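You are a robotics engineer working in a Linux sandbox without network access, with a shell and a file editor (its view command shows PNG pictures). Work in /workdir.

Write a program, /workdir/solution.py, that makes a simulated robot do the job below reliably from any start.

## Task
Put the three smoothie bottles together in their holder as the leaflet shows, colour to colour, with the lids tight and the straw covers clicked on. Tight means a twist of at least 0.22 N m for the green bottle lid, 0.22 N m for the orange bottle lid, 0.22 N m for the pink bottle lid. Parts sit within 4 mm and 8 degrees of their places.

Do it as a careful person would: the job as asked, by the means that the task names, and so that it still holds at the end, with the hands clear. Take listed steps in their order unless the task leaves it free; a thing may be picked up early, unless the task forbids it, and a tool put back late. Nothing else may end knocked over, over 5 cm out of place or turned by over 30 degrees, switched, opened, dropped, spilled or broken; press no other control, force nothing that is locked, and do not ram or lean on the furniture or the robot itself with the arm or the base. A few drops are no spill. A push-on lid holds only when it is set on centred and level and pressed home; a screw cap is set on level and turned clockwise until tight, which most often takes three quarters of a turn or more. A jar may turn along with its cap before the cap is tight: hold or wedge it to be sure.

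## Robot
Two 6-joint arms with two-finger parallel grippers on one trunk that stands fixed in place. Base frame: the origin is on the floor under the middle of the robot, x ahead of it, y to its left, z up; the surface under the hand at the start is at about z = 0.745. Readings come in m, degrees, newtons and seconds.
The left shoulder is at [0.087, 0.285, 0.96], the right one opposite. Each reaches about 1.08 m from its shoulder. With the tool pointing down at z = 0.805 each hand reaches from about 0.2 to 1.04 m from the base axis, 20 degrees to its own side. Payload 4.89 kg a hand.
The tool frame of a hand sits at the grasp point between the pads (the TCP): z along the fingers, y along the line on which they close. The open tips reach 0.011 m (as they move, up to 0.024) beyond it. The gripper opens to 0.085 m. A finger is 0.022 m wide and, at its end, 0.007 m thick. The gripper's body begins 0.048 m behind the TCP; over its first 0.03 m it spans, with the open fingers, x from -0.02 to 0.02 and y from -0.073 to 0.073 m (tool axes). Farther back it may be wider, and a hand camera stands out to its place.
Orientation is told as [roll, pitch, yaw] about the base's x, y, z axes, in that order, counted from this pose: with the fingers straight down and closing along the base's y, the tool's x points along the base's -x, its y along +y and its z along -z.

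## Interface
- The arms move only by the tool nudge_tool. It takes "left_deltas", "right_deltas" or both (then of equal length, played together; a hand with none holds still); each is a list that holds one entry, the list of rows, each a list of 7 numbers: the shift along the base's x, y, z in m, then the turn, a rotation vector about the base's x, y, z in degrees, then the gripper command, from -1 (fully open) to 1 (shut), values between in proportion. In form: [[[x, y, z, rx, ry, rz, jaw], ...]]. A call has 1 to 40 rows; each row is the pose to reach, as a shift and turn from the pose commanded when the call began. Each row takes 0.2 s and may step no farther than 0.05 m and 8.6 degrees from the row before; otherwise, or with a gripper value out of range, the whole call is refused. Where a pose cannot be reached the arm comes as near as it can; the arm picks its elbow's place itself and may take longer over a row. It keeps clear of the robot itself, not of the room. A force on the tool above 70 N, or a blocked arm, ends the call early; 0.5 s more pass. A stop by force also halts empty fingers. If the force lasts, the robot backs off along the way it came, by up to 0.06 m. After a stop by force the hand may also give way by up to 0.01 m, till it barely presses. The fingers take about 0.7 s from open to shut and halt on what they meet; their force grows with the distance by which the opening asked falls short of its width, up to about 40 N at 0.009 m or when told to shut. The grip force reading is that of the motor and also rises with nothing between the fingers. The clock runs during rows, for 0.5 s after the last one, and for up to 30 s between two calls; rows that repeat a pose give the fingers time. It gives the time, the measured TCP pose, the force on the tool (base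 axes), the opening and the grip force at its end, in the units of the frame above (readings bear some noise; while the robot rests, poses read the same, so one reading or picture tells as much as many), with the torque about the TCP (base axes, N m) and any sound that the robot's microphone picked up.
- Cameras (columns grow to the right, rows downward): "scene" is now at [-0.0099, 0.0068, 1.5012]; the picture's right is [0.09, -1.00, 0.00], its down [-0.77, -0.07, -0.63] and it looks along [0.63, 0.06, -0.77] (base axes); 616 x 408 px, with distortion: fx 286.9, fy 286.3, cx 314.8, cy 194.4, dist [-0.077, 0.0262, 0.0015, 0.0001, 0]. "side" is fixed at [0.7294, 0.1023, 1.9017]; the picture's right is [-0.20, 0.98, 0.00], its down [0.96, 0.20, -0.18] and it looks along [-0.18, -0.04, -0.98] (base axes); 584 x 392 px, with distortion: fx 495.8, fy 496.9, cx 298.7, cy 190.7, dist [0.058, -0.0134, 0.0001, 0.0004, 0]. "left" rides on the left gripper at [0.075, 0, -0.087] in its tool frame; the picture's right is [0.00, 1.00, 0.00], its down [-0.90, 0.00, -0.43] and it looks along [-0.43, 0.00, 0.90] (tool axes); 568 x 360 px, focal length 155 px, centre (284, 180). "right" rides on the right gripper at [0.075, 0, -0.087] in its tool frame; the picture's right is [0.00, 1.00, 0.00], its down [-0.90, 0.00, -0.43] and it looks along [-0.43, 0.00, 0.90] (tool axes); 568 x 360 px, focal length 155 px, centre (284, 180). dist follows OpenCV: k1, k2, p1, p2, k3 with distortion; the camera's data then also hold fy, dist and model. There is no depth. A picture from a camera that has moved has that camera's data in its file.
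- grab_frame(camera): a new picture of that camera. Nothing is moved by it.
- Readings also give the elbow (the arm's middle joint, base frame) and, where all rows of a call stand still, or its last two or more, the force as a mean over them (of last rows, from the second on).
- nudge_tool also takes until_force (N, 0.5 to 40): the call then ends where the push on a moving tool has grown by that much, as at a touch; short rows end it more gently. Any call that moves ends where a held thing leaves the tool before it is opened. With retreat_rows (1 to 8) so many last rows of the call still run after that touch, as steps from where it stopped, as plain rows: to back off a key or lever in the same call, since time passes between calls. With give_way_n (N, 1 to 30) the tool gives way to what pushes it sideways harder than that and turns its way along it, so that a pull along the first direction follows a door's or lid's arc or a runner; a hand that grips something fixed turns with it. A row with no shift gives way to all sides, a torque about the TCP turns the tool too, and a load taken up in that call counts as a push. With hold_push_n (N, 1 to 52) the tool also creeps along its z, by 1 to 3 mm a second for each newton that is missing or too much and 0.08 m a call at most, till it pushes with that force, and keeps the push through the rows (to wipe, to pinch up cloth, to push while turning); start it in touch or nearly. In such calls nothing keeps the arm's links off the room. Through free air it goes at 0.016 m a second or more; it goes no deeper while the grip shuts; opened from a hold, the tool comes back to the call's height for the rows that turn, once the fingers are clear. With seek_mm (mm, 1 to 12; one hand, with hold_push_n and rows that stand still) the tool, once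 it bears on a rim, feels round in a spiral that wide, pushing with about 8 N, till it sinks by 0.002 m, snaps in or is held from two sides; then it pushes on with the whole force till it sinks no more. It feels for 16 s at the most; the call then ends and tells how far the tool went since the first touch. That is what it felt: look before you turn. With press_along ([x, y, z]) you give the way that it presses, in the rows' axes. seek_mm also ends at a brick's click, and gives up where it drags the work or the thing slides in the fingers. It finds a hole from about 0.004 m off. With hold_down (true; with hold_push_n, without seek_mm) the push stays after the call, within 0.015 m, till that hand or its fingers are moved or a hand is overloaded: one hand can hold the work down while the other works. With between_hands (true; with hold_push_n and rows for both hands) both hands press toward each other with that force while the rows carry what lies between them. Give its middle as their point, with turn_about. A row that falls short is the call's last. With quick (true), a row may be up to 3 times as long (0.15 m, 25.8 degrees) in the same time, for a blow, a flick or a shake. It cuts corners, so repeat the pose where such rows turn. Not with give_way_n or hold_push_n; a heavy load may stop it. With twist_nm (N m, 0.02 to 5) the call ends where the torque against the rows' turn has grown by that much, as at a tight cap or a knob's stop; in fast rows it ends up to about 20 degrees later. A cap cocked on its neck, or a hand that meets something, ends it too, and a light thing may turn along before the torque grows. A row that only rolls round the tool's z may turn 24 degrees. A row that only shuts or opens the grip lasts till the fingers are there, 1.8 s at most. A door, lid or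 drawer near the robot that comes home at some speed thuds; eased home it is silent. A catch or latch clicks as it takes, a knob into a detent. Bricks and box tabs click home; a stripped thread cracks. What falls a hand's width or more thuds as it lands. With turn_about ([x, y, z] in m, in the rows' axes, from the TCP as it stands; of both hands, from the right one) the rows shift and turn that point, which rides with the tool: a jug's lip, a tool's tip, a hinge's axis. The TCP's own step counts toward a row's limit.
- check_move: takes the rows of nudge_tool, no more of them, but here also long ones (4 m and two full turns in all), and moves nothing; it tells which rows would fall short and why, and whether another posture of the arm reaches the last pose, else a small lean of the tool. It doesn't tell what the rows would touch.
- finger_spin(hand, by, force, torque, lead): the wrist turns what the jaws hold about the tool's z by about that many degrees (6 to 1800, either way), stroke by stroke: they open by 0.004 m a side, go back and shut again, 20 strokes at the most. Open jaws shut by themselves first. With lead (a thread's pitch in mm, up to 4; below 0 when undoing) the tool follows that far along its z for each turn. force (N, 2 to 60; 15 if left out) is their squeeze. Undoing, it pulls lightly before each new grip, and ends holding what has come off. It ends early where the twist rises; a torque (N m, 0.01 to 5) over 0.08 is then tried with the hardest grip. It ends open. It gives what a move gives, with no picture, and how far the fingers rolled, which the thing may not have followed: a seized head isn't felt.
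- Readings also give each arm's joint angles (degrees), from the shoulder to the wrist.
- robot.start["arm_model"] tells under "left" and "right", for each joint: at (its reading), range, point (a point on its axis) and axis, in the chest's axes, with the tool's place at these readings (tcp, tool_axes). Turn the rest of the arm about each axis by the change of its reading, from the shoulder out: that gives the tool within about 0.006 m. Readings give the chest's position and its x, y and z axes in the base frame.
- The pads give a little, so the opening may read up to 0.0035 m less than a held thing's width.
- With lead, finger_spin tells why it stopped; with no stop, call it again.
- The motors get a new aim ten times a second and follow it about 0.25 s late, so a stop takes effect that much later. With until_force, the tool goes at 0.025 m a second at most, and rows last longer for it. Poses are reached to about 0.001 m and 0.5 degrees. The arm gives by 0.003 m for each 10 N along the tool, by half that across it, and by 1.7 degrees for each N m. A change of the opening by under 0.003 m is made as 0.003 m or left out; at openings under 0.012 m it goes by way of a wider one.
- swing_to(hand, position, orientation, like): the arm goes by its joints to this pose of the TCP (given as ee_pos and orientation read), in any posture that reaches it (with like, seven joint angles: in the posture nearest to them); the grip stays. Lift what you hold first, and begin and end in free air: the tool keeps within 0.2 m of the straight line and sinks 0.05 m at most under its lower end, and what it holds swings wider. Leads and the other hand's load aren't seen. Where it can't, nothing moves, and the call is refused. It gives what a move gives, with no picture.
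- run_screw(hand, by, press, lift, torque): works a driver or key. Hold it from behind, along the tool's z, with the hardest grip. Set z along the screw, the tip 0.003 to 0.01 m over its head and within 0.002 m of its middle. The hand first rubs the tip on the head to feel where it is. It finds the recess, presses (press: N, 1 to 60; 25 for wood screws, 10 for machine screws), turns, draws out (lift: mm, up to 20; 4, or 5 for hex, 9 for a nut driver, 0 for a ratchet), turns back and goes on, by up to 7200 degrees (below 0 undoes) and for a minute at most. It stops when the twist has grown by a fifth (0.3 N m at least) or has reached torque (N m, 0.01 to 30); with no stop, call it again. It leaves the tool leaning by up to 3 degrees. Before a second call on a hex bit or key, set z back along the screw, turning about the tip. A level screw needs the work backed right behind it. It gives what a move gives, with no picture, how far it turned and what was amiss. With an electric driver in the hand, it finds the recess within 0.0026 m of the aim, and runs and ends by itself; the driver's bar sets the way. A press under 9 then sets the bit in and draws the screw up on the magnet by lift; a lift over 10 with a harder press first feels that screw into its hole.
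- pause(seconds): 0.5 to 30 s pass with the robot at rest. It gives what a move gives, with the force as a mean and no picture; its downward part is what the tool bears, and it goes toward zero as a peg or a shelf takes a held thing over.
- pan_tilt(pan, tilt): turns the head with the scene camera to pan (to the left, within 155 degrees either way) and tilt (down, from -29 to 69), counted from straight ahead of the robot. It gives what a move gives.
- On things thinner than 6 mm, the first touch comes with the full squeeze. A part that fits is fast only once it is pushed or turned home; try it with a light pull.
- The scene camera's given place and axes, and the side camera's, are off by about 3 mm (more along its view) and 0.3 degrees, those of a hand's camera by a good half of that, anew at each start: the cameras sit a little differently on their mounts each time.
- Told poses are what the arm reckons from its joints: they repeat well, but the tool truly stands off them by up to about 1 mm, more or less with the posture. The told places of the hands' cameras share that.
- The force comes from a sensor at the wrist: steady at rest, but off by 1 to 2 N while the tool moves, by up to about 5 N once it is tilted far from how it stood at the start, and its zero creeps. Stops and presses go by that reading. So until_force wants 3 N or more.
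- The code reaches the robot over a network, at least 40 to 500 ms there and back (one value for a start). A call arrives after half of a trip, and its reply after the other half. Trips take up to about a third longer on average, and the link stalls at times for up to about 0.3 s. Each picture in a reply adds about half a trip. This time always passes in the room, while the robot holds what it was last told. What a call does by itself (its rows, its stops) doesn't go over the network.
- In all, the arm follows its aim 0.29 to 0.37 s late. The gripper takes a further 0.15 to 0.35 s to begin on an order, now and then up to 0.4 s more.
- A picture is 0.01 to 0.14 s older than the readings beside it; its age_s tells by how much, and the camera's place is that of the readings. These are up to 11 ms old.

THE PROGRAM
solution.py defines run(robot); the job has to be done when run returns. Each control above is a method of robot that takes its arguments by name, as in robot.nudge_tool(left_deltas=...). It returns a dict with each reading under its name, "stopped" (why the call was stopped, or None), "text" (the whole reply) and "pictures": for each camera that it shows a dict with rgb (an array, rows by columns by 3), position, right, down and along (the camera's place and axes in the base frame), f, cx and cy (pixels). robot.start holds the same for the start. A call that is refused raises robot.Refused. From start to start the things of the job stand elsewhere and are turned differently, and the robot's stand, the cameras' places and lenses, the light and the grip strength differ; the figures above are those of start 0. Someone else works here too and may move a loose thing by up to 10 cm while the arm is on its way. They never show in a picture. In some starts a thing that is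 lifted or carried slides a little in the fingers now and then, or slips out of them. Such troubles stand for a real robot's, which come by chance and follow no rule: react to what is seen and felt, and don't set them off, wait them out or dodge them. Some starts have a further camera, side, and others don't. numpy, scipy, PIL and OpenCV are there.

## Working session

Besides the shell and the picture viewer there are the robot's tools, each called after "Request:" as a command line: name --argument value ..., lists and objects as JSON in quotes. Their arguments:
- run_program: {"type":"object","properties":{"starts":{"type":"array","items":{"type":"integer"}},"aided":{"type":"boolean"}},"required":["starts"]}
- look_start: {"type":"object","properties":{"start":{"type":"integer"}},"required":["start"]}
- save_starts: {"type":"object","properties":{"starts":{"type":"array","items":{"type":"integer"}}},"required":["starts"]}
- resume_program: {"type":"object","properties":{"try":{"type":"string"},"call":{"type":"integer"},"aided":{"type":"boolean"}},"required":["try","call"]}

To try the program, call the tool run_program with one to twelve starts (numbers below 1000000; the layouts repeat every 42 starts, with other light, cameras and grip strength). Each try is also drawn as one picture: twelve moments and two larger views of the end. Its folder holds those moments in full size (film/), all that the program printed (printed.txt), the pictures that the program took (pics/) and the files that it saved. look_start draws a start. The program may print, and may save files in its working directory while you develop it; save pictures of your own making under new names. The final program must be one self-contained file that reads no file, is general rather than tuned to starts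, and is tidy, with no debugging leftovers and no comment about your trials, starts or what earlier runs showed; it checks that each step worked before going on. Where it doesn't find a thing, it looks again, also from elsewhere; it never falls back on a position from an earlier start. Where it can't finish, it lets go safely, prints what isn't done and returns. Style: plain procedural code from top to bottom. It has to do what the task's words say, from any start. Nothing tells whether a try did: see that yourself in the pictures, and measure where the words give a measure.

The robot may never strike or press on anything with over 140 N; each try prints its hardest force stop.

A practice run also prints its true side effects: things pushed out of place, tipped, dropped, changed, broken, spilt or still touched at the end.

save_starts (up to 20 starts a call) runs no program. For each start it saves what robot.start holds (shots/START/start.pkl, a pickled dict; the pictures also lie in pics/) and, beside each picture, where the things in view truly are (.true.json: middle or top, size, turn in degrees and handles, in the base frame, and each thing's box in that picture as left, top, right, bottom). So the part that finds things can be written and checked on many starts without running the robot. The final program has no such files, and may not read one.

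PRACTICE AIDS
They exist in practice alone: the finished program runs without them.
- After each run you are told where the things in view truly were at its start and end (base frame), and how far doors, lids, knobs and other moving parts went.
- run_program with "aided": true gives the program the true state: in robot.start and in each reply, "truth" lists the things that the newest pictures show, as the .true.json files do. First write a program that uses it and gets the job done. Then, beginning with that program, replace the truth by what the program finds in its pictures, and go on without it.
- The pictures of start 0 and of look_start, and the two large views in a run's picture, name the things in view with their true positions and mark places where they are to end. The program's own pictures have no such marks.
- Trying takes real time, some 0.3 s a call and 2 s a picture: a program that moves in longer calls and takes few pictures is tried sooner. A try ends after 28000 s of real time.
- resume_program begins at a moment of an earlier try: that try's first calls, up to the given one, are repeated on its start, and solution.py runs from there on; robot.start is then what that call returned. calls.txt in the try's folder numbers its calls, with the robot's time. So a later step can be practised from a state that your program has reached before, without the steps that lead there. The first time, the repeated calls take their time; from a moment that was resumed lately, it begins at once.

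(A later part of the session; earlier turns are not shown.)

Request:
run_program --starts '[145,146,149,153,154,155,156,157,158,159,160,161]' --aided true

```text
start 145: the program ran to its end; ended at 1660 s after 810 calls; force stops 0; side effects: none; picture: runs/027_start145/film.png
truly, at the start (base frame, m): green smoothie bottle middle [0.74, 0.163, 0.819], turned 105.0 degrees; strainer insert middle [0.522, 0.343, 0.772], turned 94.0 degrees; steel straw middle [0.706, 0.075, 0.841], turned -90.0 degrees; orange smoothie bottle middle [0.538, 0.26, 0.819], turned 168.0 degrees; strainer insert middle [0.678, 0.37, 0.772], turned -84.0 degrees; steel straw middle [0.706, 0.02, 0.841], turned -90.0 degrees; pink smoothie bottle middle [0.842, 0.448, 0.772], turned -75.0 degrees; strainer insert middle [0.584, 0.434, 0.76], turned 5.0 degrees; steel straw middle [0.706, -0.035, 0.841], turned -90.0 degrees; green bottle lid middle [0.517, -0.266, 0.775], turned 146.0 degrees; green straw cover middle [0.748, -0.342, 0.77], turned 89.0 degrees; orange bottle lid middle [0.427, -0.052, 0.77], turned -47.0 degrees; orange straw cover middle [0.655, -0.102, 0.771], turned -140.0 degrees; pink bottle lid middle [0.611, -0.215, 0.775], turned -90.0 degrees; pink straw cover middle [0.673, -0.206, 0.771], turned -54.0 degrees; bottle holder middle [0.561, 0.02, 0.784], turned -90.0 degrees
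truly, at the end (base frame, m): green smoothie bottle middle [0.534, 0.106, 0.824], turned -95.0 degrees; strainer insert middle [0.534, 0.106, 0.879], turned -150.0 degrees; steel straw middle [0.531, -0.064, 0.85], turned -106.0 degrees; orange smoothie bottle middle [0.533, 0.021, 0.824], turned 176.0 degrees; strainer insert middle [0.533, 0.02, 0.879], turned 27.0 degrees; steel straw middle [0.534, 0.106, 0.85], turned 147.0 degrees; pink smoothie bottle middle [0.531, -0.064, 0.824], turned -5.0 degrees; strainer insert middle [0.531, -0.065, 0.879], turned 112.0 degrees; steel straw middle [0.533, 0.021, 0.85], turned 149.0 degrees; green bottle lid middle [0.534, 0.106, 0.893], turned 75.0 degrees; green straw cover middle [0.534, 0.106, 0.921], turned 158.0 degrees; orange bottle lid middle [0.533, 0.021, 0.893], turned 37.0 degrees; orange straw cover middle [0.533, 0.021, 0.921], turned -118.0 degrees; pink bottle lid middle [0.531, -0.064, 0.893], turned 178.0 degrees; pink straw cover middle [0.531, -0.064, 0.921], turned 139.0 degrees
Setback at 963 s: the left arm was stopped on its way.
Setback at 1058 s: the left arm was stopped on its way.
Setback at 1501 s: the cover has slid in the fingers.
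fitted 15 setbacks 3  cpu 149

start 146: the program ran to its end; ended at 2050 s after 975 calls; force stops 1, the hardest at 70 N; side effects: none; picture: runs/027_start146/film.png
truly, at the start (base frame, m): green smoothie bottle middle [0.373, 0.175, 0.819], turned -91.0 degrees; strainer insert middle [0.504, 0.431, 0.764], turned 39.0 degrees; steel straw middle [0.606, 0.075, 0.841], turned -90.0 degrees; orange smoothie bottle middle [0.577, 0.301, 0.819], turned 99.0 degrees; strainer insert middle [0.348, 0.386, 0.772], turned -102.0 degrees; steel straw middle [0.606, 0.02, 0.841], turned -90.0 degrees; pink smoothie bottle middle [0.749, 0.358, 0.772], turned 86.0 degrees; strainer insert middle [0.428, 0.346, 0.772], turned -26.0 degrees; steel straw middle [0.606, -0.035, 0.841], turned -90.0 degrees; green bottle lid middle [0.35, -0.313, 0.775], turned 135.0 degrees; green straw cover middle [0.492, -0.237, 0.77], turned 147.0 degrees; orange bottle lid middle [0.354, -0.198, 0.775], turned 0.0 degrees; orange straw cover middle [0.37, -0.132, 0.77], turned 69.0 degrees; pink bottle lid middle [0.335, -0.069, 0.772], turned 151.0 degrees; pink straw cover middle [0.749, -0.189, 0.759], turned 34.0 degrees; cork board middle [0.506, 0.02, 0.773], turned -90.0 degrees
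truly, at the end (base frame, m): green smoothie bottle middle [0.423, 0.129, 0.824], turned 71.0 degrees; strainer insert middle [0.504, 0.431, 0.764], turned 39.0 degrees; steel straw middle [0.577, 0.144, 0.761], turned -52.0 degrees; orange smoothie bottle middle [0.399, 0.048, 0.824], turned 160.0 degrees; strainer insert middle [0.399, 0.047, 0.879], turned -3.0 degrees; steel straw middle [0.422, 0.128, 0.85], turned 148.0 degrees; pink smoothie bottle middle [0.375, -0.035, 0.824], turned -16.0 degrees; strainer insert middle [0.422, 0.129, 0.879], turned 80.0 degrees; steel straw middle [0.399, 0.047, 0.85], turned 133.0 degrees; green bottle lid middle [0.423, 0.129, 0.893], turned 159.0 degrees; green straw cover middle [0.423, 0.129, 0.921], turned 142.0 degrees; orange bottle lid middle [0.399, 0.048, 0.893], turned 49.0 degrees; orange straw cover middle [0.399, 0.048, 0.921], turned 0.0 degrees; pink bottle lid middle [0.132, -0.124, 0.064], turned 153.0 degrees; pink straw cover middle [0.749, -0.189, 0.759], turned 34.0 degrees
Setback at 151 s: the bottle does not sit in its place.
Setback at 311 s: the bottle does not sit in its place.
Setback at 345 s: the fingers did not get the bottle.
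Setback at 371 s: the fingers did not get the bottle.
Setback at 435 s: a bottle is not to be found.
Setback at 494 s: a bottle is not to be found.
Setback at 551 s: a bottle is not to be found.
Setback at 604 s: a bottle is not to be found.
Setback at 663 s: a bottle is not to be found.
Setback at 720 s: a bottle is not to be found.
Setback at 777 s: a bottle is not to be found.
Setback at 838 s: a bottle is not to be found.
Setback at 896 s: a bottle is not to be found.
Setback at 980 s: the bottle is not where it was.
Setback at 1124 s: the lid is not where it was.
Setback at 1332 s: the left arm was stopped on its way.
Setback at 1421 s: the fingers did not get the straw.
Setback at 1455 s: the left arm was stopped on its way.
Setback at 1620 s: the fingers did not get the straw.
Setback at 1803 s: the right arm fell short of a pose.
Setback at 1804 s: the right arm fell short of a pose.
Setback at 1824 s: the right arm was stopped on its way.
Setback at 1901 s: the right arm was stopped on its way.
Not done: the bottle at the pink pocket.
Not done: the strainer at the pink pocket.
Not done: the lid at the pink pocket.
Not done: the straw at the pink pocket.
Not done: the cover at the pink pocket.
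fitted 10 setbacks 23  cpu 449

start 149: the program ran to its end; ended at 1888 s after 762 calls; force stops 0; side effects: none; picture: runs/027_start149/film.png
truly, at the start (base frame, m): green smoothie bottle middle [0.617, 0.216, 0.819], turned 51.0 degrees; strainer insert middle [0.46, 0.297, 0.772], turned -168.0 degrees; steel straw middle [0.656, 0.125, 0.841], turned -90.0 degrees; orange smoothie bottle middle [0.665, 0.486, 0.807], turned -174.0 degrees; strainer insert middle [0.644, 0.395, 0.772], turned -61.0 degrees; steel straw middle [0.656, 0.07, 0.841], turned -90.0 degrees; pink smoothie bottle middle [0.793, 0.404, 0.772], turned 104.0 degrees; strainer insert middle [0.559, 0.369, 0.772], turned 126.0 degrees; steel straw middle [0.656, 0.015, 0.841], turned -90.0 degrees; green bottle lid middle [0.531, -0.277, 0.775], turned -128.0 degrees; green straw cover middle [0.443, -0.233, 0.771], turned -167.0 degrees; orange bottle lid middle [0.38, -0.205, 0.77], turned 172.0 degrees; orange straw cover middle [0.588, -0.002, 0.771], turned -66.0 degrees; pink bottle lid middle [0.561, -0.165, 0.775], turned -90.0 degrees; pink straw cover middle [0.67, -0.094, 0.771], turned 44.0 degrees; bottle holder middle [0.511, 0.07, 0.784], turned -90.0 degrees
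truly, at the end (base frame, m): green smoothie bottle middle [0.514, 0.157, 0.824], turned 174.0 degrees; strainer insert middle [0.514, 0.157, 0.879], turned -57.0 degrees; steel straw middle [0.513, 0.157, 0.85], turned 103.0 degrees; orange smoothie bottle middle [0.513, 0.072, 0.824], turned 175.0 degrees; strainer insert middle [0.511, -0.013, 0.879], turned 59.0 degrees; steel straw middle [0.513, 0.073, 0.85], turned 28.0 degrees; pink smoothie bottle middle [0.512, -0.013, 0.824], turned 176.0 degrees; strainer insert middle [0.513, 0.072, 0.879], turned 1.0 degrees; steel straw middle [0.512, -0.013, 0.85], turned 30.0 degrees; green bottle lid middle [0.514, 0.157, 0.893], turned 160.0 degrees; green straw cover middle [0.514, 0.157, 0.921], turned 179.0 degrees; orange bottle lid middle [0.513, 0.072, 0.893], turned 34.0 degrees; orange straw cover middle [0.513, 0.072, 0.921], turned 80.0 degrees; pink bottle lid middle [0.512, -0.013, 0.893], turned -23.0 degrees; pink straw cover middle [0.512, -0.013, 0.921], turned 47.0 degrees
Setback at 951 s: the left arm was stopped on its way.
Setback at 1062 s: the left arm was stopped on its way.
Setback at 1594 s: the right arm was stopped on its way.
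fitted 15 setbacks 3  cpu 144

start 153: the program ran to its end; ended at 1590 s after 867 calls; force stops 0; side effects: none; picture: runs/027_start153/film.png
truly, at the start (base frame, m): green smoothie bottle middle [0.601, 0.037, 0.819], turned -89.0 degrees; strainer insert middle [0.696, 0.221, 0.764], turned 77.0 degrees; steel straw middle [0.606, -0.025, 0.841], turned -90.0 degrees; orange smoothie bottle middle [0.494, 0.165, 0.819], turned 17.0 degrees; strainer insert middle [0.633, 0.151, 0.772], turned 8.0 degrees; steel straw middle [0.606, -0.08, 0.841], turned -90.0 degrees; pink smoothie bottle middle [0.427, 0.295, 0.819], turned 172.0 degrees; strainer insert middle [0.554, 0.284, 0.772], turned -161.0 degrees; steel straw middle [0.606, -0.135, 0.841], turned -90.0 degrees; green bottle lid middle [0.554, -0.389, 0.775], turned 98.0 degrees; green straw cover middle [0.534, -0.486, 0.759], turned -67.0 degrees; orange bottle lid middle [0.33, -0.073, 0.77], turned -151.0 degrees; orange straw cover middle [0.655, -0.235, 0.77], turned 166.0 degrees; pink bottle lid middle [0.5, -0.296, 0.775], turned -46.0 degrees; pink straw cover middle [0.697, -0.371, 0.759], turned 41.0 degrees; bottle leaflet middle [0.812, -0.114, 0.878], turned -93.0 degrees
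truly, at the end (base frame, m): green smoothie bottle middle [0.436, 0.007, 0.824], turned -8.0 degrees; strainer insert middle [0.425, -0.162, 0.879], turned 114.0 degrees; steel straw middle [0.424, -0.163, 0.85], turned 161.0 degrees; orange smoothie bottle middle [0.431, -0.078, 0.824], turned 84.0 degrees; strainer insert middle [0.436, 0.007, 0.879], turned 129.0 degrees; steel straw middle [0.437, 0.007, 0.85], turned 147.0 degrees; pink smoothie bottle middle [0.425, -0.162, 0.824], turned 175.0 degrees; strainer insert middle [0.432, -0.078, 0.879], turned -52.0 degrees; steel straw middle [0.43, -0.079, 0.85], turned -67.0 degrees; green bottle lid middle [0.436, 0.007, 0.893], turned 141.0 degrees; green straw cover middle [0.436, 0.007, 0.921], turned -122.0 degrees; orange bottle lid middle [0.431, -0.078, 0.893], turned 158.0 degrees; orange straw cover middle [0.431, -0.078, 0.921], turned 154.0 degrees; pink bottle lid middle [0.425, -0.162, 0.893], turned 20.0 degrees; pink straw cover middle [0.425, -0.162, 0.921], turned 34.0 degrees
Setback at 802 s: the right arm was stopped on its way.
Setback at 943 s: the right arm was stopped on its way.
Setback at 1230 s: the right arm was stopped on its way.
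Setback at 1375 s: the cover has slid in the fingers.
Setback at 1412 s: the cover has slid in the fingers.
Setback at 1450 s: the cover has slid in the fingers.
fitted 15 setbacks 6  cpu 140

start 154: the program ran to its end; ended at 1251 s after 703 calls; force stops 0; side effects: none; picture: runs/027_start154/film.png
truly, at the start (base frame, m): green smoothie bottle middle [0.655, 0.145, 0.819], turned 145.0 degrees; strainer insert middle [0.518, 0.421, 0.76], turned -154.0 degrees; steel straw middle [0.706, 0.075, 0.841], turned -90.0 degrees; orange smoothie bottle middle [0.572, 0.264, 0.819], turned -52.0 degrees; strainer insert middle [0.603, 0.392, 0.772], turned 63.0 degrees; steel straw middle [0.706, 0.02, 0.841], turned -90.0 degrees; pink smoothie bottle middle [0.738, 0.283, 0.819], turned 152.0 degrees; strainer insert middle [0.703, 0.377, 0.772], turned -82.0 degrees; steel straw middle [0.706, -0.035, 0.841], turned -90.0 degrees; green bottle lid middle [0.599, -0.354, 0.775], turned -118.0 degrees; green straw cover middle [0.692, -0.342, 0.771], turned 125.0 degrees; orange bottle lid middle [0.428, -0.144, 0.77], turned 0.0 degrees; orange straw cover middle [0.713, -0.091, 0.771], turned 145.0 degrees; pink bottle lid middle [0.449, -0.04, 0.775], turned 107.0 degrees; pink straw cover middle [0.732, -0.16, 0.771], turned -15.0 degrees; bottle holder middle [0.561, 0.02, 0.784], turned -90.0 degrees
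truly, at the end (base frame, m): green smoothie bottle middle [0.542, 0.105, 0.824], turned -102.0 degrees; strainer insert middle [0.52, -0.063, 0.879], turned -39.0 degrees; steel straw middle [0.542, 0.106, 0.85], turned 37.0 degrees; orange smoothie bottle middle [0.532, 0.02, 0.824], turned -7.0 degrees; strainer insert middle [0.542, 0.106, 0.879], turned 180.0 degrees; steel straw middle [0.532, 0.021, 0.85], turned 38.0 degrees; pink smoothie bottle middle [0.52, -0.063, 0.824], turned 79.0 degrees; strainer insert middle [0.531, 0.02, 0.879], turned 35.0 degrees; steel straw middle [0.521, -0.064, 0.85], turned 37.0 degrees; green bottle lid middle [0.542, 0.105, 0.893], turned 160.0 degrees; green straw cover middle [0.542, 0.105, 0.921], turned -166.0 degrees; orange bottle lid middle [0.532, 0.02, 0.893], turned -124.0 degrees; orange straw cover middle [0.532, 0.02, 0.921], turned 178.0 degrees; pink bottle lid middle [0.52, -0.063, 0.893], turned -179.0 degrees; pink straw cover middle [0.52, -0.063, 0.921], turned 165.0 degrees
Setback at 821 s: the right arm was stopped on its way.
Setback at 928 s: the right arm was stopped on its way.
fitted 15 setbacks 2  cpu 111

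start 155: the program ran to its end; ended at 1710 s after 810 calls; force stops 0; side effects: none; picture: runs/027_start155/film.png
truly, at the start (base frame, m): green smoothie bottle middle [0.588, 0.136, 0.819], turned -66.0 degrees; strainer insert middle [0.277, 0.286, 0.76], turned -44.0 degrees; steel straw middle [0.556, 0.075, 0.841], turned -90.0 degrees; orange smoothie bottle middle [0.476, 0.467, 0.772], turned 158.0 degrees; strainer insert middle [0.522, 0.432, 0.76], turned -81.0 degrees; steel straw middle [0.556, 0.02, 0.841], turned -90.0 degrees; pink smoothie bottle middle [0.558, 0.31, 0.819], turned 165.0 degrees; strainer insert middle [0.46, 0.256, 0.772], turned 8.0 degrees; steel straw middle [0.556, -0.035, 0.841], turned -90.0 degrees; green bottle lid middle [0.575, -0.377, 0.77], turned -148.0 degrees; green straw cover middle [0.372, -0.287, 0.77], turned 146.0 degrees; orange bottle lid middle [0.297, -0.193, 0.775], turned -83.0 degrees; orange straw cover middle [0.543, -0.093, 0.771], turned -42.0 degrees; pink bottle lid middle [0.465, -0.189, 0.775], turned 77.0 degrees; pink straw cover middle [0.614, -0.224, 0.77], turned -106.0 degrees; bottle leaflet middle [0.764, 0.116, 0.878], turned -95.0 degrees
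truly, at the end (base frame, m): green smoothie bottle middle [0.388, 0.109, 0.824], turned 80.0 degrees; strainer insert middle [0.382, 0.025, 0.879], turned -176.0 degrees; steel straw middle [0.386, 0.109, 0.85], turned 175.0 degrees; orange smoothie bottle middle [0.381, 0.025, 0.824], turned 174.0 degrees; strainer insert middle [0.373, -0.06, 0.879], turned 38.0 degrees; steel straw middle [0.381, 0.026, 0.85], turned 145.0 degrees; pink smoothie bottle middle [0.373, -0.06, 0.824], turned 173.0 degrees; strainer insert middle [0.388, 0.11, 0.879], turned -121.0 degrees; steel straw middle [0.372, -0.061, 0.85], turned 144.0 degrees; green bottle lid middle [0.388, 0.109, 0.893], turned -44.0 degrees; green straw cover middle [0.388, 0.109, 0.921], turned -87.0 degrees; orange bottle lid middle [0.381, 0.025, 0.893], turned -167.0 degrees; orange straw cover middle [0.381, 0.025, 0.921], turned 6.0 degrees; pink bottle lid middle [0.373, -0.06, 0.893], turned 136.0 degrees; pink straw cover middle [0.373, -0.06, 0.921], turned 40.0 degrees; green towel middle [0.711, -0.518, 0.766], its own corners [[0.752, -0.606, 0.746], [0.676, -0.605, 0.749], [0.621, -0.576, 0.748], [0.749, -0.442, 0.747]], 21% lying open
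Setback at 980 s: the left arm was stopped on its way.
Setback at 1082 s: the left arm was stopped on its way.
Setback at 1438 s: the cover has slid in the fingers.
Setback at 1486 s: the cover has slid in the fingers.
fitted 15 setbacks 4  cpu 128

start 156: the program ran to its end; ended at 1838 s after 864 calls; force stops 0; side effects: none; picture: runs/027_start156/film.png
truly, at the start (base frame, m): green smoothie bottle middle [0.715, 0.199, 0.819], turned -140.0 degrees; strainer insert middle [0.5, 0.294, 0.772], turned -3.0 degrees; steel straw middle [0.706, 0.125, 0.841], turned -90.0 degrees; orange smoothie bottle middle [0.587, 0.406, 0.819], turned -174.0 degrees; strainer insert middle [0.455, 0.375, 0.772], turned 125.0 degrees; steel straw middle [0.706, 0.07, 0.841], turned -90.0 degrees; pink smoothie bottle middle [0.658, 0.436, 0.819], turned 2.0 degrees; strainer insert middle [0.712, 0.308, 0.772], turned 24.0 degrees; steel straw middle [0.706, 0.015, 0.841], turned -90.0 degrees; green bottle lid middle [0.645, -0.255, 0.775], turned -5.0 degrees; green straw cover middle [0.53, -0.342, 0.759], turned -156.0 degrees; orange bottle lid middle [0.428, -0.15, 0.77], turned 66.0 degrees; orange straw cover middle [0.695, -0.044, 0.771], turned 99.0 degrees; pink bottle lid middle [0.452, 0.101, 0.775], turned -86.0 degrees; pink straw cover middle [0.678, -0.15, 0.771], turned 144.0 degrees; bottle holder middle [0.561, 0.07, 0.784], turned -90.0 degrees
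truly, at the end (base frame, m): green smoothie bottle middle [0.508, 0.155, 0.824], turned -12.0 degrees; strainer insert middle [0.508, 0.155, 0.879], turned 105.0 degrees; steel straw middle [0.485, -0.014, 0.85], turned 55.0 degrees; orange smoothie bottle middle [0.498, 0.071, 0.824], turned 83.0 degrees; strainer insert middle [0.486, -0.013, 0.879], turned -115.0 degrees; steel straw middle [0.509, 0.155, 0.85], turned 23.0 degrees; pink smoothie bottle middle [0.487, -0.013, 0.824], turned -11.0 degrees; strainer insert middle [0.498, 0.071, 0.879], turned 137.0 degrees; steel straw middle [0.498, 0.07, 0.85], turned 153.0 degrees; green bottle lid middle [0.508, 0.155, 0.893], turned -79.0 degrees; green straw cover middle [0.508, 0.155, 0.921], turned -120.0 degrees; orange bottle lid middle [0.498, 0.071, 0.893], turned 129.0 degrees; orange straw cover middle [0.498, 0.071, 0.921], turned 33.0 degrees; pink bottle lid middle [0.487, -0.013, 0.893], turned 161.0 degrees; pink straw cover middle [0.487, -0.013, 0.921], turned 162.0 degrees
Setback at 814 s: the left arm was stopped on its way.
Setback at 910 s: the fingers did not get the straw.
Setback at 1005 s: the left arm was stopped on its way.
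Setback at 1071 s: the straw is not where it was.
Setback at 1230 s: the straw does not sit in its place.
Setback at 1244 s: the straw is not where it was.
Setback at 1277 s: the fingers did not get the straw.
Setback at 1640 s: the right arm was stopped on its way.
fitted 15 setbacks 8  cpu 169

start 157: the program ran to its end; ended at 2098 s after 1038 calls; force stops 0; side effects: none; picture: runs/027_start157/film.png
truly, at the start (base frame, m): green smoothie bottle middle [0.756, 0.075, 0.819], turned -85.0 degrees; strainer insert middle [0.515, 0.202, 0.772], turned 172.0 degrees; steel straw middle [0.756, -0.025, 0.841], turned -90.0 degrees; orange smoothie bottle middle [0.71, 0.33, 0.807], turned -166.0 degrees; strainer insert middle [0.723, 0.236, 0.772], turned -28.0 degrees; steel straw middle [0.756, -0.08, 0.841], turned -90.0 degrees; pink smoothie bottle middle [0.548, 0.385, 0.772], turned -178.0 degrees; strainer insert middle [0.628, 0.276, 0.772], turned 3.0 degrees; steel straw middle [0.756, -0.135, 0.841], turned -90.0 degrees; green bottle lid middle [0.574, -0.489, 0.763], turned 6.0 degrees; green straw cover middle [0.661, -0.458, 0.77], turned 175.0 degrees; orange bottle lid middle [0.475, -0.319, 0.77], turned -68.0 degrees; orange straw cover middle [0.719, -0.083, 0.771], turned -172.0 degrees; pink bottle lid middle [0.502, -0.076, 0.775], turned -158.0 degrees; pink straw cover middle [0.841, -0.354, 0.758], turned 151.0 degrees; bottle holder middle [0.611, -0.08, 0.784], turned -90.0 degrees
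truly, at the end (base frame, m): green smoothie bottle middle [0.59, 0.004, 0.824], turned 79.0 degrees; strainer insert middle [0.591, 0.004, 0.879], turned -73.0 degrees; steel straw middle [0.575, -0.168, 0.85], turned -71.0 degrees; orange smoothie bottle middle [0.581, -0.081, 0.824], turned -96.0 degrees; strainer insert middle [0.581, -0.081, 0.879], turned 91.0 degrees; steel straw middle [0.58, -0.08, 0.85], turned 142.0 degrees; pink smoothie bottle middle [0.573, -0.166, 0.824], turned 83.0 degrees; strainer insert middle [0.574, -0.166, 0.879], turned 116.0 degrees; green bottle lid middle [0.59, 0.004, 0.893], turned -115.0 degrees; green straw cover middle [0.59, 0.004, 0.921], turned -173.0 degrees; orange bottle lid middle [0.581, -0.081, 0.893], turned -169.0 degrees; orange straw cover middle [0.581, -0.081, 0.921], turned 86.0 degrees; pink bottle lid middle [0.573, -0.166, 0.893], turned -106.0 degrees; pink straw cover middle [1.028, -0.257, 0.758], turned 57.0 degrees
Setback at 790 s: there is no room to take the cover.
Setback at 856 s: the right arm was stopped on its way.
Setback at 949 s: the left hand was stopped while it rose.
Setback at 1105 s: the right arm was stopped on its way.
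Setback at 1213 s: the seat for the straw is not to be seen.
Setback at 1276 s: the seat for the straw is not to be seen.
Setback at 1547 s: the right arm was stopped on its way.
Setback at 1741 s: the cover has slid in the fingers.
Setback at 1782 s: the cover has slid in the fingers.
Setback at 1882 s: the right arm was stopped on its way.
Setback at 1944 s: there is no room to take the cover.
Setback at 1961 s: there is no room to take the cover.
Setback at 1974 s: there is no room to take the cover.
Setback at 1988 s: there is no room to take the cover.
Setback at 2001 s: there is no room to take the cover.
Setback at 2015 s: there is no room to take the cover.
Setback at 2028 s: there is no room to take the cover.
Setback at 2042 s: there is no room to take the cover.
Setback at 2055 s: there is no room to take the cover.
Setback at 2068 s: there is no room to take the cover.
Setback at 2082 s: there is no room to take the cover.
Setback at 2098 s: there is no room to take the cover.
Not done: the cover at the pink pocket.
fitted 14 setbacks 22  cpu 178

start 158: the program ran to its end; ended at 1571 s after 713 calls; force stops 0; side effects: none; picture: runs/027_start158/film.png
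truly, at the start (base frame, m): green smoothie bottle middle [0.672, 0.142, 0.819], turned 124.0 degrees; strainer insert middle [0.562, 0.399, 0.772], turned -174.0 degrees; steel straw middle [0.656, 0.075, 0.841], turned -90.0 degrees; orange smoothie bottle middle [0.704, 0.355, 0.819], turned 180.0 degrees; strainer insert middle [0.375, 0.307, 0.76], turned 173.0 degrees; steel straw middle [0.656, 0.02, 0.841], turned -90.0 degrees; pink smoothie bottle middle [0.608, 0.311, 0.819], turned -61.0 degrees; strainer insert middle [0.412, 0.376, 0.772], turned 40.0 degrees; steel straw middle [0.656, -0.035, 0.841], turned -90.0 degrees; green bottle lid middle [0.568, -0.284, 0.775], turned -98.0 degrees; green straw cover middle [0.523, -0.387, 0.758], turned 169.0 degrees; orange bottle lid middle [0.377, -0.173, 0.77], turned 33.0 degrees; orange straw cover middle [0.685, -0.085, 0.77], turned -46.0 degrees; pink bottle lid middle [0.577, -0.198, 0.775], turned 134.0 degrees; pink straw cover middle [0.713, -0.266, 0.77], turned -47.0 degrees; bottle holder middle [0.511, 0.02, 0.784], turned -90.0 degrees
truly, at the end (base frame, m): green smoothie bottle middle [0.489, 0.107, 0.824], turned -99.0 degrees; strainer insert middle [0.475, -0.063, 0.879], turned -60.0 degrees; steel straw middle [0.49, 0.107, 0.85], turned 25.0 degrees; orange smoothie bottle middle [0.482, 0.022, 0.824], turned 174.0 degrees; strainer insert middle [0.488, 0.107, 0.879], turned -75.0 degrees; steel straw middle [0.483, 0.022, 0.85], turned 30.0 degrees; pink smoothie bottle middle [0.475, -0.063, 0.824], turned -98.0 degrees; strainer insert middle [0.482, 0.022, 0.879], turned 159.0 degrees; steel straw middle [0.476, -0.063, 0.85], turned 146.0 degrees; green bottle lid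 middle [0.489, 0.107, 0.893], turned -175.0 degrees; green straw cover middle [0.489, 0.107, 0.921], turned 13.0 degrees; orange bottle lid middle [0.482, 0.022, 0.893], turned -84.0 degrees; orange straw cover middle [0.482, 0.022, 0.921], turned -50.0 degrees; pink bottle lid middle [0.475, -0.063, 0.893], turned -170.0 degrees; pink straw cover middle [0.475, -0.063, 0.921], turned -54.0 degrees
Setback at 1091 s: the right arm was stopped on its way.
fitted 15 setbacks 1  cpu 108

start 159: the program ran to its end; ended at 2947 s after 1560 calls; force stops 2, the hardest at 79 N; side effects: none; picture: runs/027_start159/film.png
truly, at the start (base frame, m): green smoothie bottle middle [0.653, -0.046, 0.819], turned -88.0 degrees; strainer insert middle [0.587, 0.345, 0.772], turned 66.0 degrees; steel straw middle [0.706, 0.025, 0.841], turned -90.0 degrees; orange smoothie bottle middle [0.681, 0.218, 0.819], turned 122.0 degrees; strainer insert middle [0.415, 0.282, 0.764], turned 75.0 degrees; steel straw middle [0.706, -0.03, 0.841], turned -90.0 degrees; pink smoothie bottle middle [0.663, 0.42, 0.772], turned -160.0 degrees; strainer insert middle [0.509, 0.301, 0.772], turned 5.0 degrees; steel straw middle [0.706, -0.085, 0.841], turned -90.0 degrees; green bottle lid middle [0.491, -0.431, 0.769], turned -172.0 degrees; green straw cover middle [0.484, -0.306, 0.771], turned 94.0 degrees; orange bottle lid middle [0.424, -0.098, 0.769], turned -62.0 degrees; orange straw cover middle [0.672, -0.171, 0.771], turned 73.0 degrees; pink bottle lid middle [0.649, -0.264, 0.775], turned 81.0 degrees; pink straw cover middle [0.757, -0.209, 0.77], turned -105.0 degrees; bottle holder middle [0.561, -0.03, 0.784], turned -90.0 degrees
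truly, at the end (base frame, m): green smoothie bottle middle [0.847, 0.502, 0.772], turned 103.0 degrees; strainer insert middle [0.705, 0.151, 0.772], turned -5.0 degrees; steel straw middle [0.706, 0.025, 0.841], turned -90.0 degrees; orange smoothie bottle middle [0.564, -0.029, 0.824], turned -4.0 degrees; strainer insert middle [0.563, -0.115, 0.879], turned -49.0 degrees; steel straw middle [0.563, -0.029, 0.85], turned -23.0 degrees; pink smoothie bottle middle [0.563, -0.115, 0.824], turned -4.0 degrees; strainer insert middle [0.563, -0.029, 0.879], turned 59.0 degrees; steel straw middle [0.563, -0.113, 0.85], turned 151.0 degrees; green bottle lid middle [0.491, -0.432, 0.769], turned -172.0 degrees; green straw cover middle [0.484, -0.306, 0.771], turned 94.0 degrees; orange bottle lid middle [0.564, -0.029, 0.893], turned -153.0 degrees; orange straw cover middle [0.564, -0.029, 0.921], turned 37.0 degrees; pink bottle lid middle [0.563, -0.115, 0.893], turned 143.0 degrees; pink straw cover middle [0.563, -0.115, 0.921], turned 142.0 degrees
Setback at 168 s: the left arm was stopped on its way.
Setback at 221 s: a bottle is not to be found.
Setback at 277 s: a bottle is not to be found.
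Setback at 307 s: the bottle is not where it was.
Setback at 397 s: the bottle is not where it was.
Setback at 412 s: the bottle is not where it was.
Setback at 430 s: the bottle is not where it was.
Setback at 472 s: a bottle is not to be found.
Setback at 551 s: a bottle is not to be found.
Setback at 636 s: a bottle is not to be found.
Setback at 714 s: a bottle is not to be found.
Setback at 788 s: the left arm was stopped on its way.
Setback at 842 s: the bottle has moved.
Setback at 868 s: the left arm was stopped on its way.
Setback at 911 s: the bottle is not where it was.
Setback at 951 s: a bottle is not to be found.
Setback at 1028 s: the bottle has moved.
Setback at 1280 s: the seat for the strainer is not to be seen.
Setback at 1334 s: the strainer has slid in the fingers.
Setback at 1392 s: the seat for the strainer is not to be seen.
Setback at 1612 s: the seat for the strainer is not to be seen.
Setback at 1670 s: the seat for the strainer is not to be seen.
Setback at 1727 s: the seat for the strainer is not to be seen.
Setback at 1765 s: the left arm was stopped on its way.
Setback at 1842 s: the left arm was stopped on its way.
Setback at 1939 s: the seat for the strainer is not to be seen.
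Setback at 1996 s: the seat for the strainer is not to be seen.
Setback at 2053 s: the seat for the strainer is not to be seen.
Setback at 2110 s: the seat for the strainer is not to be seen.
Setback at 2168 s: the seat for the strainer is not to be seen.
Setback at 2441 s: the right arm was stopped on its way.
Setback at 2579 s: the right arm was stopped on its way.
Setback at 2727 s: the right arm was stopped on its way.
Not done: the strainer at the green pocket.
Not done: the lid at the green pocket.
Not done: the straw at the green pocket.
Not done: the cover at the green pocket.
fitted 11 setbacks 33  cpu 418

start 160: the program ran to its end; ended at 1448 s after 763 calls; force stops 0; side effects: none; picture: runs/027_start160/film.png
truly, at the start (base frame, m): green smoothie bottle middle [0.595, 0.201, 0.819], turned -168.0 degrees; strainer insert middle [0.616, 0.32, 0.772], turned 141.0 degrees; steel straw middle [0.606, 0.125, 0.841], turned -90.0 degrees; orange smoothie bottle middle [0.663, 0.448, 0.819], turned 28.0 degrees; strainer insert middle [0.539, 0.364, 0.772], turned -148.0 degrees; steel straw middle [0.606, 0.07, 0.841], turned -90.0 degrees; pink smoothie bottle middle [0.401, 0.441, 0.819], turned -97.0 degrees; strainer insert middle [0.354, 0.324, 0.772], turned 158.0 degrees; steel straw middle [0.606, 0.015, 0.841], turned -90.0 degrees; green bottle lid middle [0.532, -0.258, 0.775], turned -65.0 degrees; green straw cover middle [0.453, -0.25, 0.771], turned -62.0 degrees; orange bottle lid middle [0.35, -0.112, 0.775], turned -107.0 degrees; orange straw cover middle [0.533, 0.085, 0.771], turned 95.0 degrees; pink bottle lid middle [0.511, -0.165, 0.775], turned -90.0 degrees; pink straw cover middle [0.618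, -0.127, 0.771], turned -171.0 degrees; bottle holder middle [0.461, 0.07, 0.784], turned -90.0 degrees
truly, at the end (base frame, m): green smoothie bottle middle [0.439, 0.157, 0.824], turned -100.0 degrees; strainer insert middle [0.432, 0.072, 0.879], turned -106.0 degrees; steel straw middle [0.438, 0.157, 0.85], turned -84.0 degrees; orange smoothie bottle middle [0.432, 0.072, 0.824], turned 83.0 degrees; strainer insert middle [0.425, -0.012, 0.879], turned -38.0 degrees; steel straw middle [0.432, 0.071, 0.85], turned 145.0 degrees; pink smoothie bottle middle [0.425, -0.012, 0.824], turned 171.0 degrees; strainer insert middle [0.439, 0.157, 0.879], turned -79.0 degrees; steel straw middle [0.424, -0.012, 0.85], turned 39.0 degrees; green bottle lid middle [0.439, 0.157, 0.893], turned -141.0 degrees; green straw cover middle [0.439, 0.157, 0.921], turned 165.0 degrees; orange bottle lid middle [0.432, 0.072, 0.893], turned 109.0 degrees; orange straw cover middle [0.432, 0.072, 0.921], turned 48.0 degrees; pink bottle lid middle [0.425, -0.012, 0.893], turned -180.0 degrees; pink straw cover middle [0.425, -0.012, 0.921], turned -174.0 degrees
Setback at 734 s: the left arm was stopped on its way.
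Setback at 825 s: the left arm was stopped on its way.
Setback at 913 s: the fingers did not get the straw.
Setback at 1027 s: the straw is not where it was.
Setback at 1046 s: the straw is not where it was.
Setback at 1145 s: the right arm was stopped on its way.
Setback at 1304 s: the cover has slid in the fingers.
fitted 15 setbacks 7  cpu 160

start 161: the program ran to its end; ended at 1448 s after 767 calls; force stops 0; side effects: none; picture: runs/027_start161/film.png
truly, at the start (base frame, m): green smoothie bottle middle [0.606, 0.225, 0.819], turned -85.0 degrees; strainer insert middle [0.328, 0.362, 0.765], turned -143.0 degrees; steel straw middle [0.606, 0.125, 0.841], turned -90.0 degrees; orange smoothie bottle middle [0.57, 0.542, 0.772], turned 3.0 degrees; strainer insert middle [0.49, 0.312, 0.772], turned -64.0 degrees; steel straw middle [0.606, 0.07, 0.841], turned -90.0 degrees; pink smoothie bottle middle [0.747, 0.377, 0.772], turned -94.0 degrees; strainer insert middle [0.404, 0.424, 0.772], turned 33.0 degrees; steel straw middle [0.606, 0.015, 0.841], turned -90.0 degrees; green bottle lid middle [0.443, -0.343, 0.763], turned 162.0 degrees; green straw cover middle [0.616, -0.273, 0.77], turned 3.0 degrees; orange bottle lid middle [0.327, 0.153, 0.77], turned -37.0 degrees; orange straw cover middle [0.383, 0.067, 0.77], turned -69.0 degrees; pink bottle lid middle [0.691, -0.266, 0.769], turned 70.0 degrees; pink straw cover middle [0.641, -0.125, 0.77], turned -35.0 degrees; bottle holder middle [0.461, 0.07, 0.784], turned -90.0 degrees
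truly, at the end (base frame, m): green smoothie bottle middle [0.464, 0.158, 0.824], turned 85.0 degrees; strainer insert middle [0.462, 0.073, 0.879], turned -7.0 degrees; steel straw middle [0.464, 0.159, 0.85], turned 149.0 degrees; orange smoothie bottle middle [0.462, 0.073, 0.824], turned 174.0 degrees; strainer insert middle [0.464, 0.158, 0.879], turned 54.0 degrees; steel straw middle [0.461, 0.072, 0.85], turned 33.0 degrees; pink smoothie bottle middle [0.46, -0.012, 0.824], turned -95.0 degrees; strainer insert middle [0.46, -0.012, 0.879], turned 145.0 degrees; steel straw middle [0.458, -0.012, 0.85], turned 146.0 degrees; green bottle lid middle [0.464, 0.158, 0.893], turned 67.0 degrees; green straw cover middle [0.464, 0.158, 0.921], turned 7.0 degrees; orange bottle lid middle [0.462, 0.073, 0.893], turned -157.0 degrees; orange straw cover middle [0.462, 0.073, 0.921], turned 131.0 degrees; pink bottle lid middle [0.46, -0.012, 0.893], turned 121.0 degrees; pink straw cover middle [0.46, -0.012, 0.921], turned -160.0 degrees
Setback at 916 s: the left arm was stopped on its way.
Setback at 989 s: the left arm was stopped on its way.
fitted 15 setbacks 2  cpu 123
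```

```bash
cd /workdir; grep -v "holder \[\|  text" runs/027_start146/log.txt | sed -n 16,110p | cut -c1-170
```

```text
  24   68.1 > calibrate left
  29   83.5 calibrated left [-0.3 -0.7 -0. ] [0.4612 0.0195 0.807 ]
  29   83.5 > advance bottle green
  37  104.3 studied bottle green left 4 [0.3731 0.1747 0.8254] 0 0.41 dz 0.0
  39  108.0 before grasp bottle [-0.4 -0.5  0. ] 0.48 lean 0 0.07
  42  114.6 gripped bottle 0.0541 41.8 [-0.6, -0.1, 0.6]
  47  123.6 in hand bottle 0.7 0.7 0.5
  47  123.6 aim bottle [0.4613 0.1048 0.807 ] 0.97 [0.8 1.1 0. ] -0.4
  49  125.3 in hand bottle 0.8 1.6 0.37
  51  131.2 lowered bottle (0, 0) True 6.1 [-0.4, -0.4, 0.5]
  55  135.1 at seat neck 1 [ 4.6 -0.6  0. ] 0.0 0.45
  63  150.7 at seat neck 4 [1.2 1.1 5.5] 1.7 0.48
  63  150.7 SETBACK advance bottle green the bottle does not sit in its place | None
  63  150.7 > advance bottle green
  71  163.1 studied bottle green left 4 [0.4634 0.103  0.8304] 0 0.33 dz 0.0
  71  163.1 > advance bottle orange
  79  177.6 studied bottle orange left 4 [0.5773 0.3008 0.8251] 0 0.47 dz 0.0
  81  180.9 before grasp bottle [-0.5 -0.7  0. ] 0.58 lean 0 0.07
  84  187.5 gripped bottle 0.0544 41.0 [-0.8, -0.4, 0.3]
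  88  194.2 in hand bottle 1.0 2.5 0.42
  88  194.2 aim bottle [0.4612 0.0195 0.807 ] 0.96 [0.5 1.7 0. ] -0.6
  90  195.9 in hand bottle 0.6 0.2 0.38
  92  201.8 lowered bottle (0, 0) True 6.2 [-0.4, -0.4, 0.7]
  96  206.3 at seat neck 1 [ 0.7 -3.9  0. ] 0.0 0.51
  96  206.3 > advance bottle pink
 104  222.4 studied bottle pink left 4 [0.7503 0.357  0.7728] 90 0.49 dz 5.4
 106  230.0 before grasp bottle [-3.7 -1.1  0. ] 0.33 lean 38 0.07
 109  236.8 gripped bottle 0.0547 41.1 [0.0, -1.0, -1.6]
 113  249.1 set down 1.7
 116  253.5 > advance bottle pink
 124  268.7 studied bottle pink left 4 [0.604  0.3374 0.8253] 0 0.46 dz 0.0
 126  273.1 before grasp bottle [0.9 0.2 0. ] 0.57 lean 0 0.07
 129  279.5 gripped bottle 0.0541 40.5 [-0.2, -0.3, 0.5]
 133  286.6 in hand bottle 0.1 0.5 0.38
 133  286.6 aim bottle [ 0.4609 -0.0657  0.807 ] 0.93 [ 0.3 -0.1  0. ] -0.4
 135  288.3 in hand bottle 0.1 0.6 0.36
 137  294.1 lowered bottle (0, 0) True 6.3 [-0.5, -0.4, 0.3]
 141  298.4 at seat neck 1 [0.5 7.1 0. ] 0.0 0.44
 149  311.3 at seat neck 4 [1.5 0.3 5.3] 0.7 0.46
 149  311.3 SETBACK advance bottle pink the bottle does not sit in its place | None
 149  311.3 > advance bottle pink
 158  332.7 studied bottle pink right 4 [ 0.4636 -0.0639  0.819 ] 0 0.32 dz 3.8
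 160  336.6 before grasp bottle [-2.5 -0.8  0. ] 0.39 lean 0 0.07
 163  343.3 gripped bottle 0.0589 40.4 [-0.8, -0.4, 2.6]
 164  344.7 SETBACK advance bottle pink the fingers did not get the bottle | None
 164  344.7 > advance bottle pink
 173  359.2 studied bottle pink right 4 [ 0.4632 -0.0641  0.819 ] 0 0.32 dz 1.2
 175  362.8 before grasp bottle [-3.  -0.8  0. ] 0.37 lean 0 0.07
 178  369.5 gripped bottle 0.0589 40.4 [-0.5, 0.4, 1.7]
 179  371.0 SETBACK advance bottle pink the fingers did not get the bottle | None
 179  371.0 > pull_holder
 182  378.6 before grasp bottle [2.8 1.7 0. ] 0.27 lean 0 0.06
 185  385.5 gripped bottle 0.0424 41.8 [1.6, -0.2, 4.0]
 187  389.2 pulled [-0.03120988  0.00030212  0.00551673] None [-3.3, 0.2, -0.7] [0.03, 0.11, 0.01]
 191  394.4 > advance bottle pink
 216  434.7 at seat neck 4 [ 2.   2.  -6.5] 0.4 0.37
 216  434.7 SETBACK advance bottle pink a bottle is not to be found | None
 216  434.7 > advance bottle pink
 243  494.5 at seat neck 4 [ 0.9  4.1 -6.5] 1.4 0.37
 243  494.5 SETBACK advance bottle pink a bottle is not to be found | None
 243  494.5 > advance bottle pink
 269  550.8 at seat neck 4 [ 2.6  6.2 -6.4] 1.5 0.38
 269  550.8 SETBACK advance bottle pink a bottle is not to be found | None
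 269  550.8 > advance bottle pink
 295  604.4 at seat neck 4 [ 0.3  2.7 -6.4] 1.5 0.37
 295  604.4 SETBACK advance bottle pink a bottle is not to be found | None
 295  604.4 > advance bottle pink
 322  663.2 at seat neck 4 [ 1.1  2.6 -6.3] 1.5 0.37
 322  663.2 SETBACK advance bottle pink a bottle is not to be found | None
 322  663.2 > advance bottle pink
 348  720.5 at seat neck 4 [ 2.7  4.6 -6.2] 0.2 0.38
 348  720.5 SETBACK advance bottle pink a bottle is not to be found | None
 348  720.5 > advance bottle pink
 374  777.0 at seat neck 4 [ 2.3  2.2 -6.4] 0.2 0.38
 374  777.0 SETBACK advance bottle pink a bottle is not to be found | None
 374  777.0 > advance bottle pink
 401  838.0 at seat neck 4 [ 1.4  3.9 -6.4] 1.0 0.38
 401  838.0 SETBACK advance bottle pink a bottle is not to be found | None
 401  838.0 > advance bottle pink
 427  896.3 at seat neck 4 [ 2.7  5.8 -6.1] 2.1 0.38
 427  896.3 SETBACK advance bottle pink a bottle is not to be found | None
 427  896.3 > advance bottle pink
 453  952.0 at seat neck 4 [ 0.3  3.2 -6.4] 0.8 0.37
 453  952.0 found bottle pink [ 0.63  -0.054  0.951] 113 0.15 perched_candidates
 453  952.0 > advance bottle pink
 461  979.9 studied bottle pink right 4 [ 0.6169 -0.0372  0.7781] 95 0.02 dz 0.0
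 461  979.9 SETBACK advance bottle pink the bottle is not where it was | None
 461  979.9 > advance strainer green
 470 1028.3 studied strainer None left 4 [0.4277 0.3452 0.7787] 0 0.66 dz 0.0
 472 1031.1 before grasp strainer [ 0.5 -0.2  0. ] 0.7 lean 0 0.058
 475 1037.2 gripped strainer 0.0413 40.7 [-0.9, 0.6, 0.5]
 479 1044.2 in hand strainer 0.0 1.2 0.67
 479 1044.2 aim strainer [0.4302 0.1036 0.886 ] 0.66 [2.6 0.8 0. ] -1.3
 481 1046.3 in hand strainer 0.2 0.3 0.58
 485 1052.9 lowered strainer (0, 0) True 6.7 [-1.0, 0.5, 1.0]
```

```bash
cd /workdir && grep -v "holder \[" runs/027_start159/log.txt | sed -n 1,120p | cut -c1-200
```

```text
   0    0.0 > survey
  20   26.6 found cover green [ 0.481 -0.307  0.771] 91 0.85 candidates
  20   26.6 found bottle green [ 0.653 -0.046  0.819] 0 0.43 candidates
  20   26.6 found bottle pink [0.661 0.424 0.778] 85 0.42 candidates
  20   26.6 found cover orange [ 0.67  -0.172  0.771] 88 0.71 candidates
  20   26.6 found strainer None [0.587 0.348 0.772] 0 0.58 candidates
  20   26.6 found bottle orange [0.681 0.219 0.819] 0 0.38 candidates
  20   26.6 found strainer None [0.507 0.303 0.772] 0 0.56 candidates
  20   26.6 found cover pink [ 0.756 -0.209  0.77 ] 92 0.66 candidates
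  20   26.6 found lid pink [ 0.649 -0.265  0.775] 0 0.7 candidates
  20   26.6 found strainer None [0.414 0.282 0.765] 86 0.43 candidates
  20   26.6 found lid orange [ 0.423 -0.098  0.77 ] 13 0.63 candidates
  20   26.6 found lid green [ 0.49  -0.43   0.765] 164 0.6 candidates
  20   26.6 > calibrate right
  24   65.8 calibrated right [-0.5  0.3  0. ] [ 0.562  -0.0304  0.807 ]
  24   65.8 > calibrate left
  29   81.5 calibrated left [-0.3 -0.8  0. ] [ 0.5605 -0.0297  0.807 ]
  29   81.5 > advance bottle green
  38  108.0 studied bottle green right 4 [ 0.654  -0.0463  0.819 ] 0 0.4 dz 1.0
  40  114.8 before grasp bottle [0.6 0.2 0. ] 0.43 lean 15 0.07
  43  121.3 gripped bottle 0.0541 41.6 [-0.2, -0.5, 2.0]
  47  130.5 set down 0.2
  50  134.8 > advance bottle green
  59  154.0 studied bottle green left 4 [0.6832 0.1115 0.819 ] 0 0.39 dz 2.0
  61  157.3 before grasp bottle [ 0.5 -0.9  0. ] 0.41 lean 0 0.07
  64  163.8 gripped bottle 0.0547 41.0 [0.2, 0.0, 3.0]
  67  165.3   text ['heard: thud', 'stopped in row 7 (left hand): the held thing left the tool; the commanded pose is now the measured one']
  67  167.5 SETBACK advance bottle green the left arm was stopped on its way | stopped in row 7 (left hand): the held thing left the tool; the commanded pose is now the measured one
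  67  167.5 > advance bottle green
  70  175.0 LOST bottle [0.685 0.111 0.843]
  96  220.8 at seat neck 4 [-1.3 -0.9  2. ] 6.2 0.16
  96  220.8 SETBACK advance bottle green a bottle is not to be found | None
  96  220.8 > advance bottle green
 122  277.1 at seat neck 4 [ 2.3 -0.6  1.8] 3.2 0.16
 122  277.1 SETBACK advance bottle green a bottle is not to be found | None
 122  277.1 > advance bottle orange
 130  307.4 studied bottle orange left 4 [0.6942 0.1992 0.819 ] 0 0.1 dz -1.1
 130  307.4 SETBACK advance bottle orange the bottle is not where it was | None
 130  307.4 > advance bottle orange
 155  355.1 at seat neck 4 [-3.7  1.7 -8.9] 7.6 0.05
 155  355.1 found bottle orange [0.767 0.265 0.819] 16 0.37 candidates
 155  355.1 > advance bottle orange
 164  396.7 studied bottle orange left 4 [0.7548 0.2866 0.819 ] 0 0.1 dz -5.2
 164  396.7 found bottle orange [0.865 0.229 0.774] 92 0.4 candidates
 164  396.7 SETBACK advance bottle orange the bottle is not where it was | None
 164  396.7 > advance bottle orange
 172  412.2 studied bottle orange left 4 [0.8646 0.2298 0.807 ] 0 0.12 dz 1.5
 172  412.2 SETBACK advance bottle orange the bottle is not where it was | None
 172  412.2 > advance bottle pink
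 180  429.9 studied bottle pink left 4 [0.6616 0.4189 0.7791] 101 0.14 dz -0.4
 180  429.9 SETBACK advance bottle pink the bottle is not where it was | None
 180  429.9 > advance bottle pink
 205  472.2 at seat neck 4 [-7.4  0.  -6.7] 4.5 0.04
 205  472.2 SETBACK advance bottle pink a bottle is not to be found | None
 205  472.2 > advance bottle pink
 232  551.1 at seat neck 4 [-8.4 -0.9 -5.5] 2.0 0.04
 232  551.1 SETBACK advance bottle pink a bottle is not to be found | None
 232  551.1 > pull_holder
 232  551.1 > advance bottle green
 259  636.4 at seat neck 4 [0.1 0.4 2.4] 3.4 0.19
 259  636.4 found bottle pink [0.662 0.423 0.775] 88 0.4 candidates
 259  636.4 found bottle orange [0.867 0.229 0.773] 90 0.4 candidates
 259  636.4 SETBACK advance bottle green a bottle is not to be found | None
 259  636.4 > advance bottle green
 286  714.1 at seat neck 4 [ 1.1 -0.9  0.5] 3.9 0.21
 286  714.1 SETBACK advance bottle green a bottle is not to be found | None
 286  714.1 > advance bottle green
 312  770.6 at seat neck 4 [ 1.4 -0.4 -0.7] 1.9 0.24
 312  770.6 > advance bottle orange
 320  783.1 studied bottle orange left 4 [0.8652 0.2255 0.7722] 79 0.15 dz 0.0
 321  783.1   text ['stops so far: 1, the hardest at 79 N', 'stopped in row 17 (left hand): the force on the tool passed its limit at 79 N (the readings are from after the stop); the commanded pose is
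 321  788.3 SETBACK advance bottle orange the left arm was stopped on its way | stopped in row 17 (left hand): the force on the tool passed its limit at 79 N (the readings are from after the stop); th
 321  788.3 > advance bottle orange
 322  788.3   text ['stops so far: 1, the hardest at 79 N']
 324  792.0   text ['stops so far: 1, the hardest at 79 N']
 326  794.8   text ['stops so far: 1, the hardest at 79 N']
 328  797.5   text ['stops so far: 1, the hardest at 79 N']
 330  799.6   text ['stops so far: 1, the hardest at 79 N']
 331  803.4   text ['stops so far: 1, the hardest at 79 N']
 333  807.5   text ['stops so far: 1, the hardest at 79 N']
 335  809.6   text ['stops so far: 1, the hardest at 79 N']
 337  812.4   text ['stops so far: 1, the hardest at 79 N']
 338  814.5 > advance bottle orange
 339  814.5   text ['stops so far: 1, the hardest at 79 N']
 340  818.8   text ['stops so far: 1, the hardest at 79 N']
 342  823.5   text ['stops so far: 1, the hardest at 79 N']
 344  827.3   text ['stops so far: 1, the hardest at 79 N']
 346  831.8   text ['stops so far: 1, the hardest at 79 N']
 347  835.4 studied bottle orange left 4 [0.8733 0.2451 0.8255] 170 0.15 dz 0.0
 348  835.4   text ['stops so far: 1, the hardest at 79 N']
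 349  842.2 before grasp bottle [-6.2  1.8  0. ] 0.06 lean 62 0.07
 349  842.2 SETBACK advance bottle orange the bottle has moved | None
 349  842.2 > advance bottle orange
 350  842.2   text ['stops so far: 1, the hardest at 79 N']
 352  847.6   text ['stops so far: 1, the hardest at 79 N']
 354  852.2   text ['stops so far: 1, the hardest at 79 N']
 356  855.8   text ['stops so far: 1, the hardest at 79 N']
 357  860.5 studied bottle orange left 4 [0.8641 0.2289 0.7745] 92 0.16 dz -4.6
 358  860.5   text ['stops so far: 2, the hardest at 79 N', 'stopped in row 28 (left hand): the force on the tool passed its limit at 79 N (the readings are from after the stop); the commanded pose is
 358  868.1 SETBACK advance bottle orange the left arm was stopped on its way | stopped in row 28 (left hand): the force on the tool passed its limit at 79 N (the readings are from after the stop); th
 358  868.1 > advance bottle pink
 359  868.1   text ['stops so far: 2, the hardest at 79 N']
 361  872.1   text ['stops so far: 2, the hardest at 79 N']
 363  874.2   text ['stops so far: 2, the hardest at 79 N']
 365  876.7   text ['stops so far: 2, the hardest at 79 N']
 367  879.8   text ['stops so far: 2, the hardest at 79 N']
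 368  883.0   text ['stops so far: 2, the hardest at 79 N']
 370  887.4   text ['stops so far: 2, the hardest at 79 N']
 372  889.5   text ['stops so far: 2, the hardest at 79 N']
 374  892.3   text ['stops so far: 2, the hardest at 79 N']
 375  894.4 > advance bottle pink
 376  894.4   text ['stops so far: 2, the hardest at 79 N']
 377  898.3   text ['stops so far: 2, the hardest at 79 N']
 379  901.3   text ['stops so far: 2, the hardest at 79 N']
 381  904.3   text ['stops so far: 2, the hardest at 79 N']
 383  907.9   text ['stops so far: 2, the hardest at 79 N']
 384  911.4 studied bottle pink left 4 [0.6538 0.4302 0.766 ] 83 0.13 dz 0.0
 384  911.4 SETBACK advance bottle pink the bottle is not where it was | None
 384  911.4 > advance bottle pink
 385  911.4   text ['stops so far: 2, the hardest at 79 N']
```

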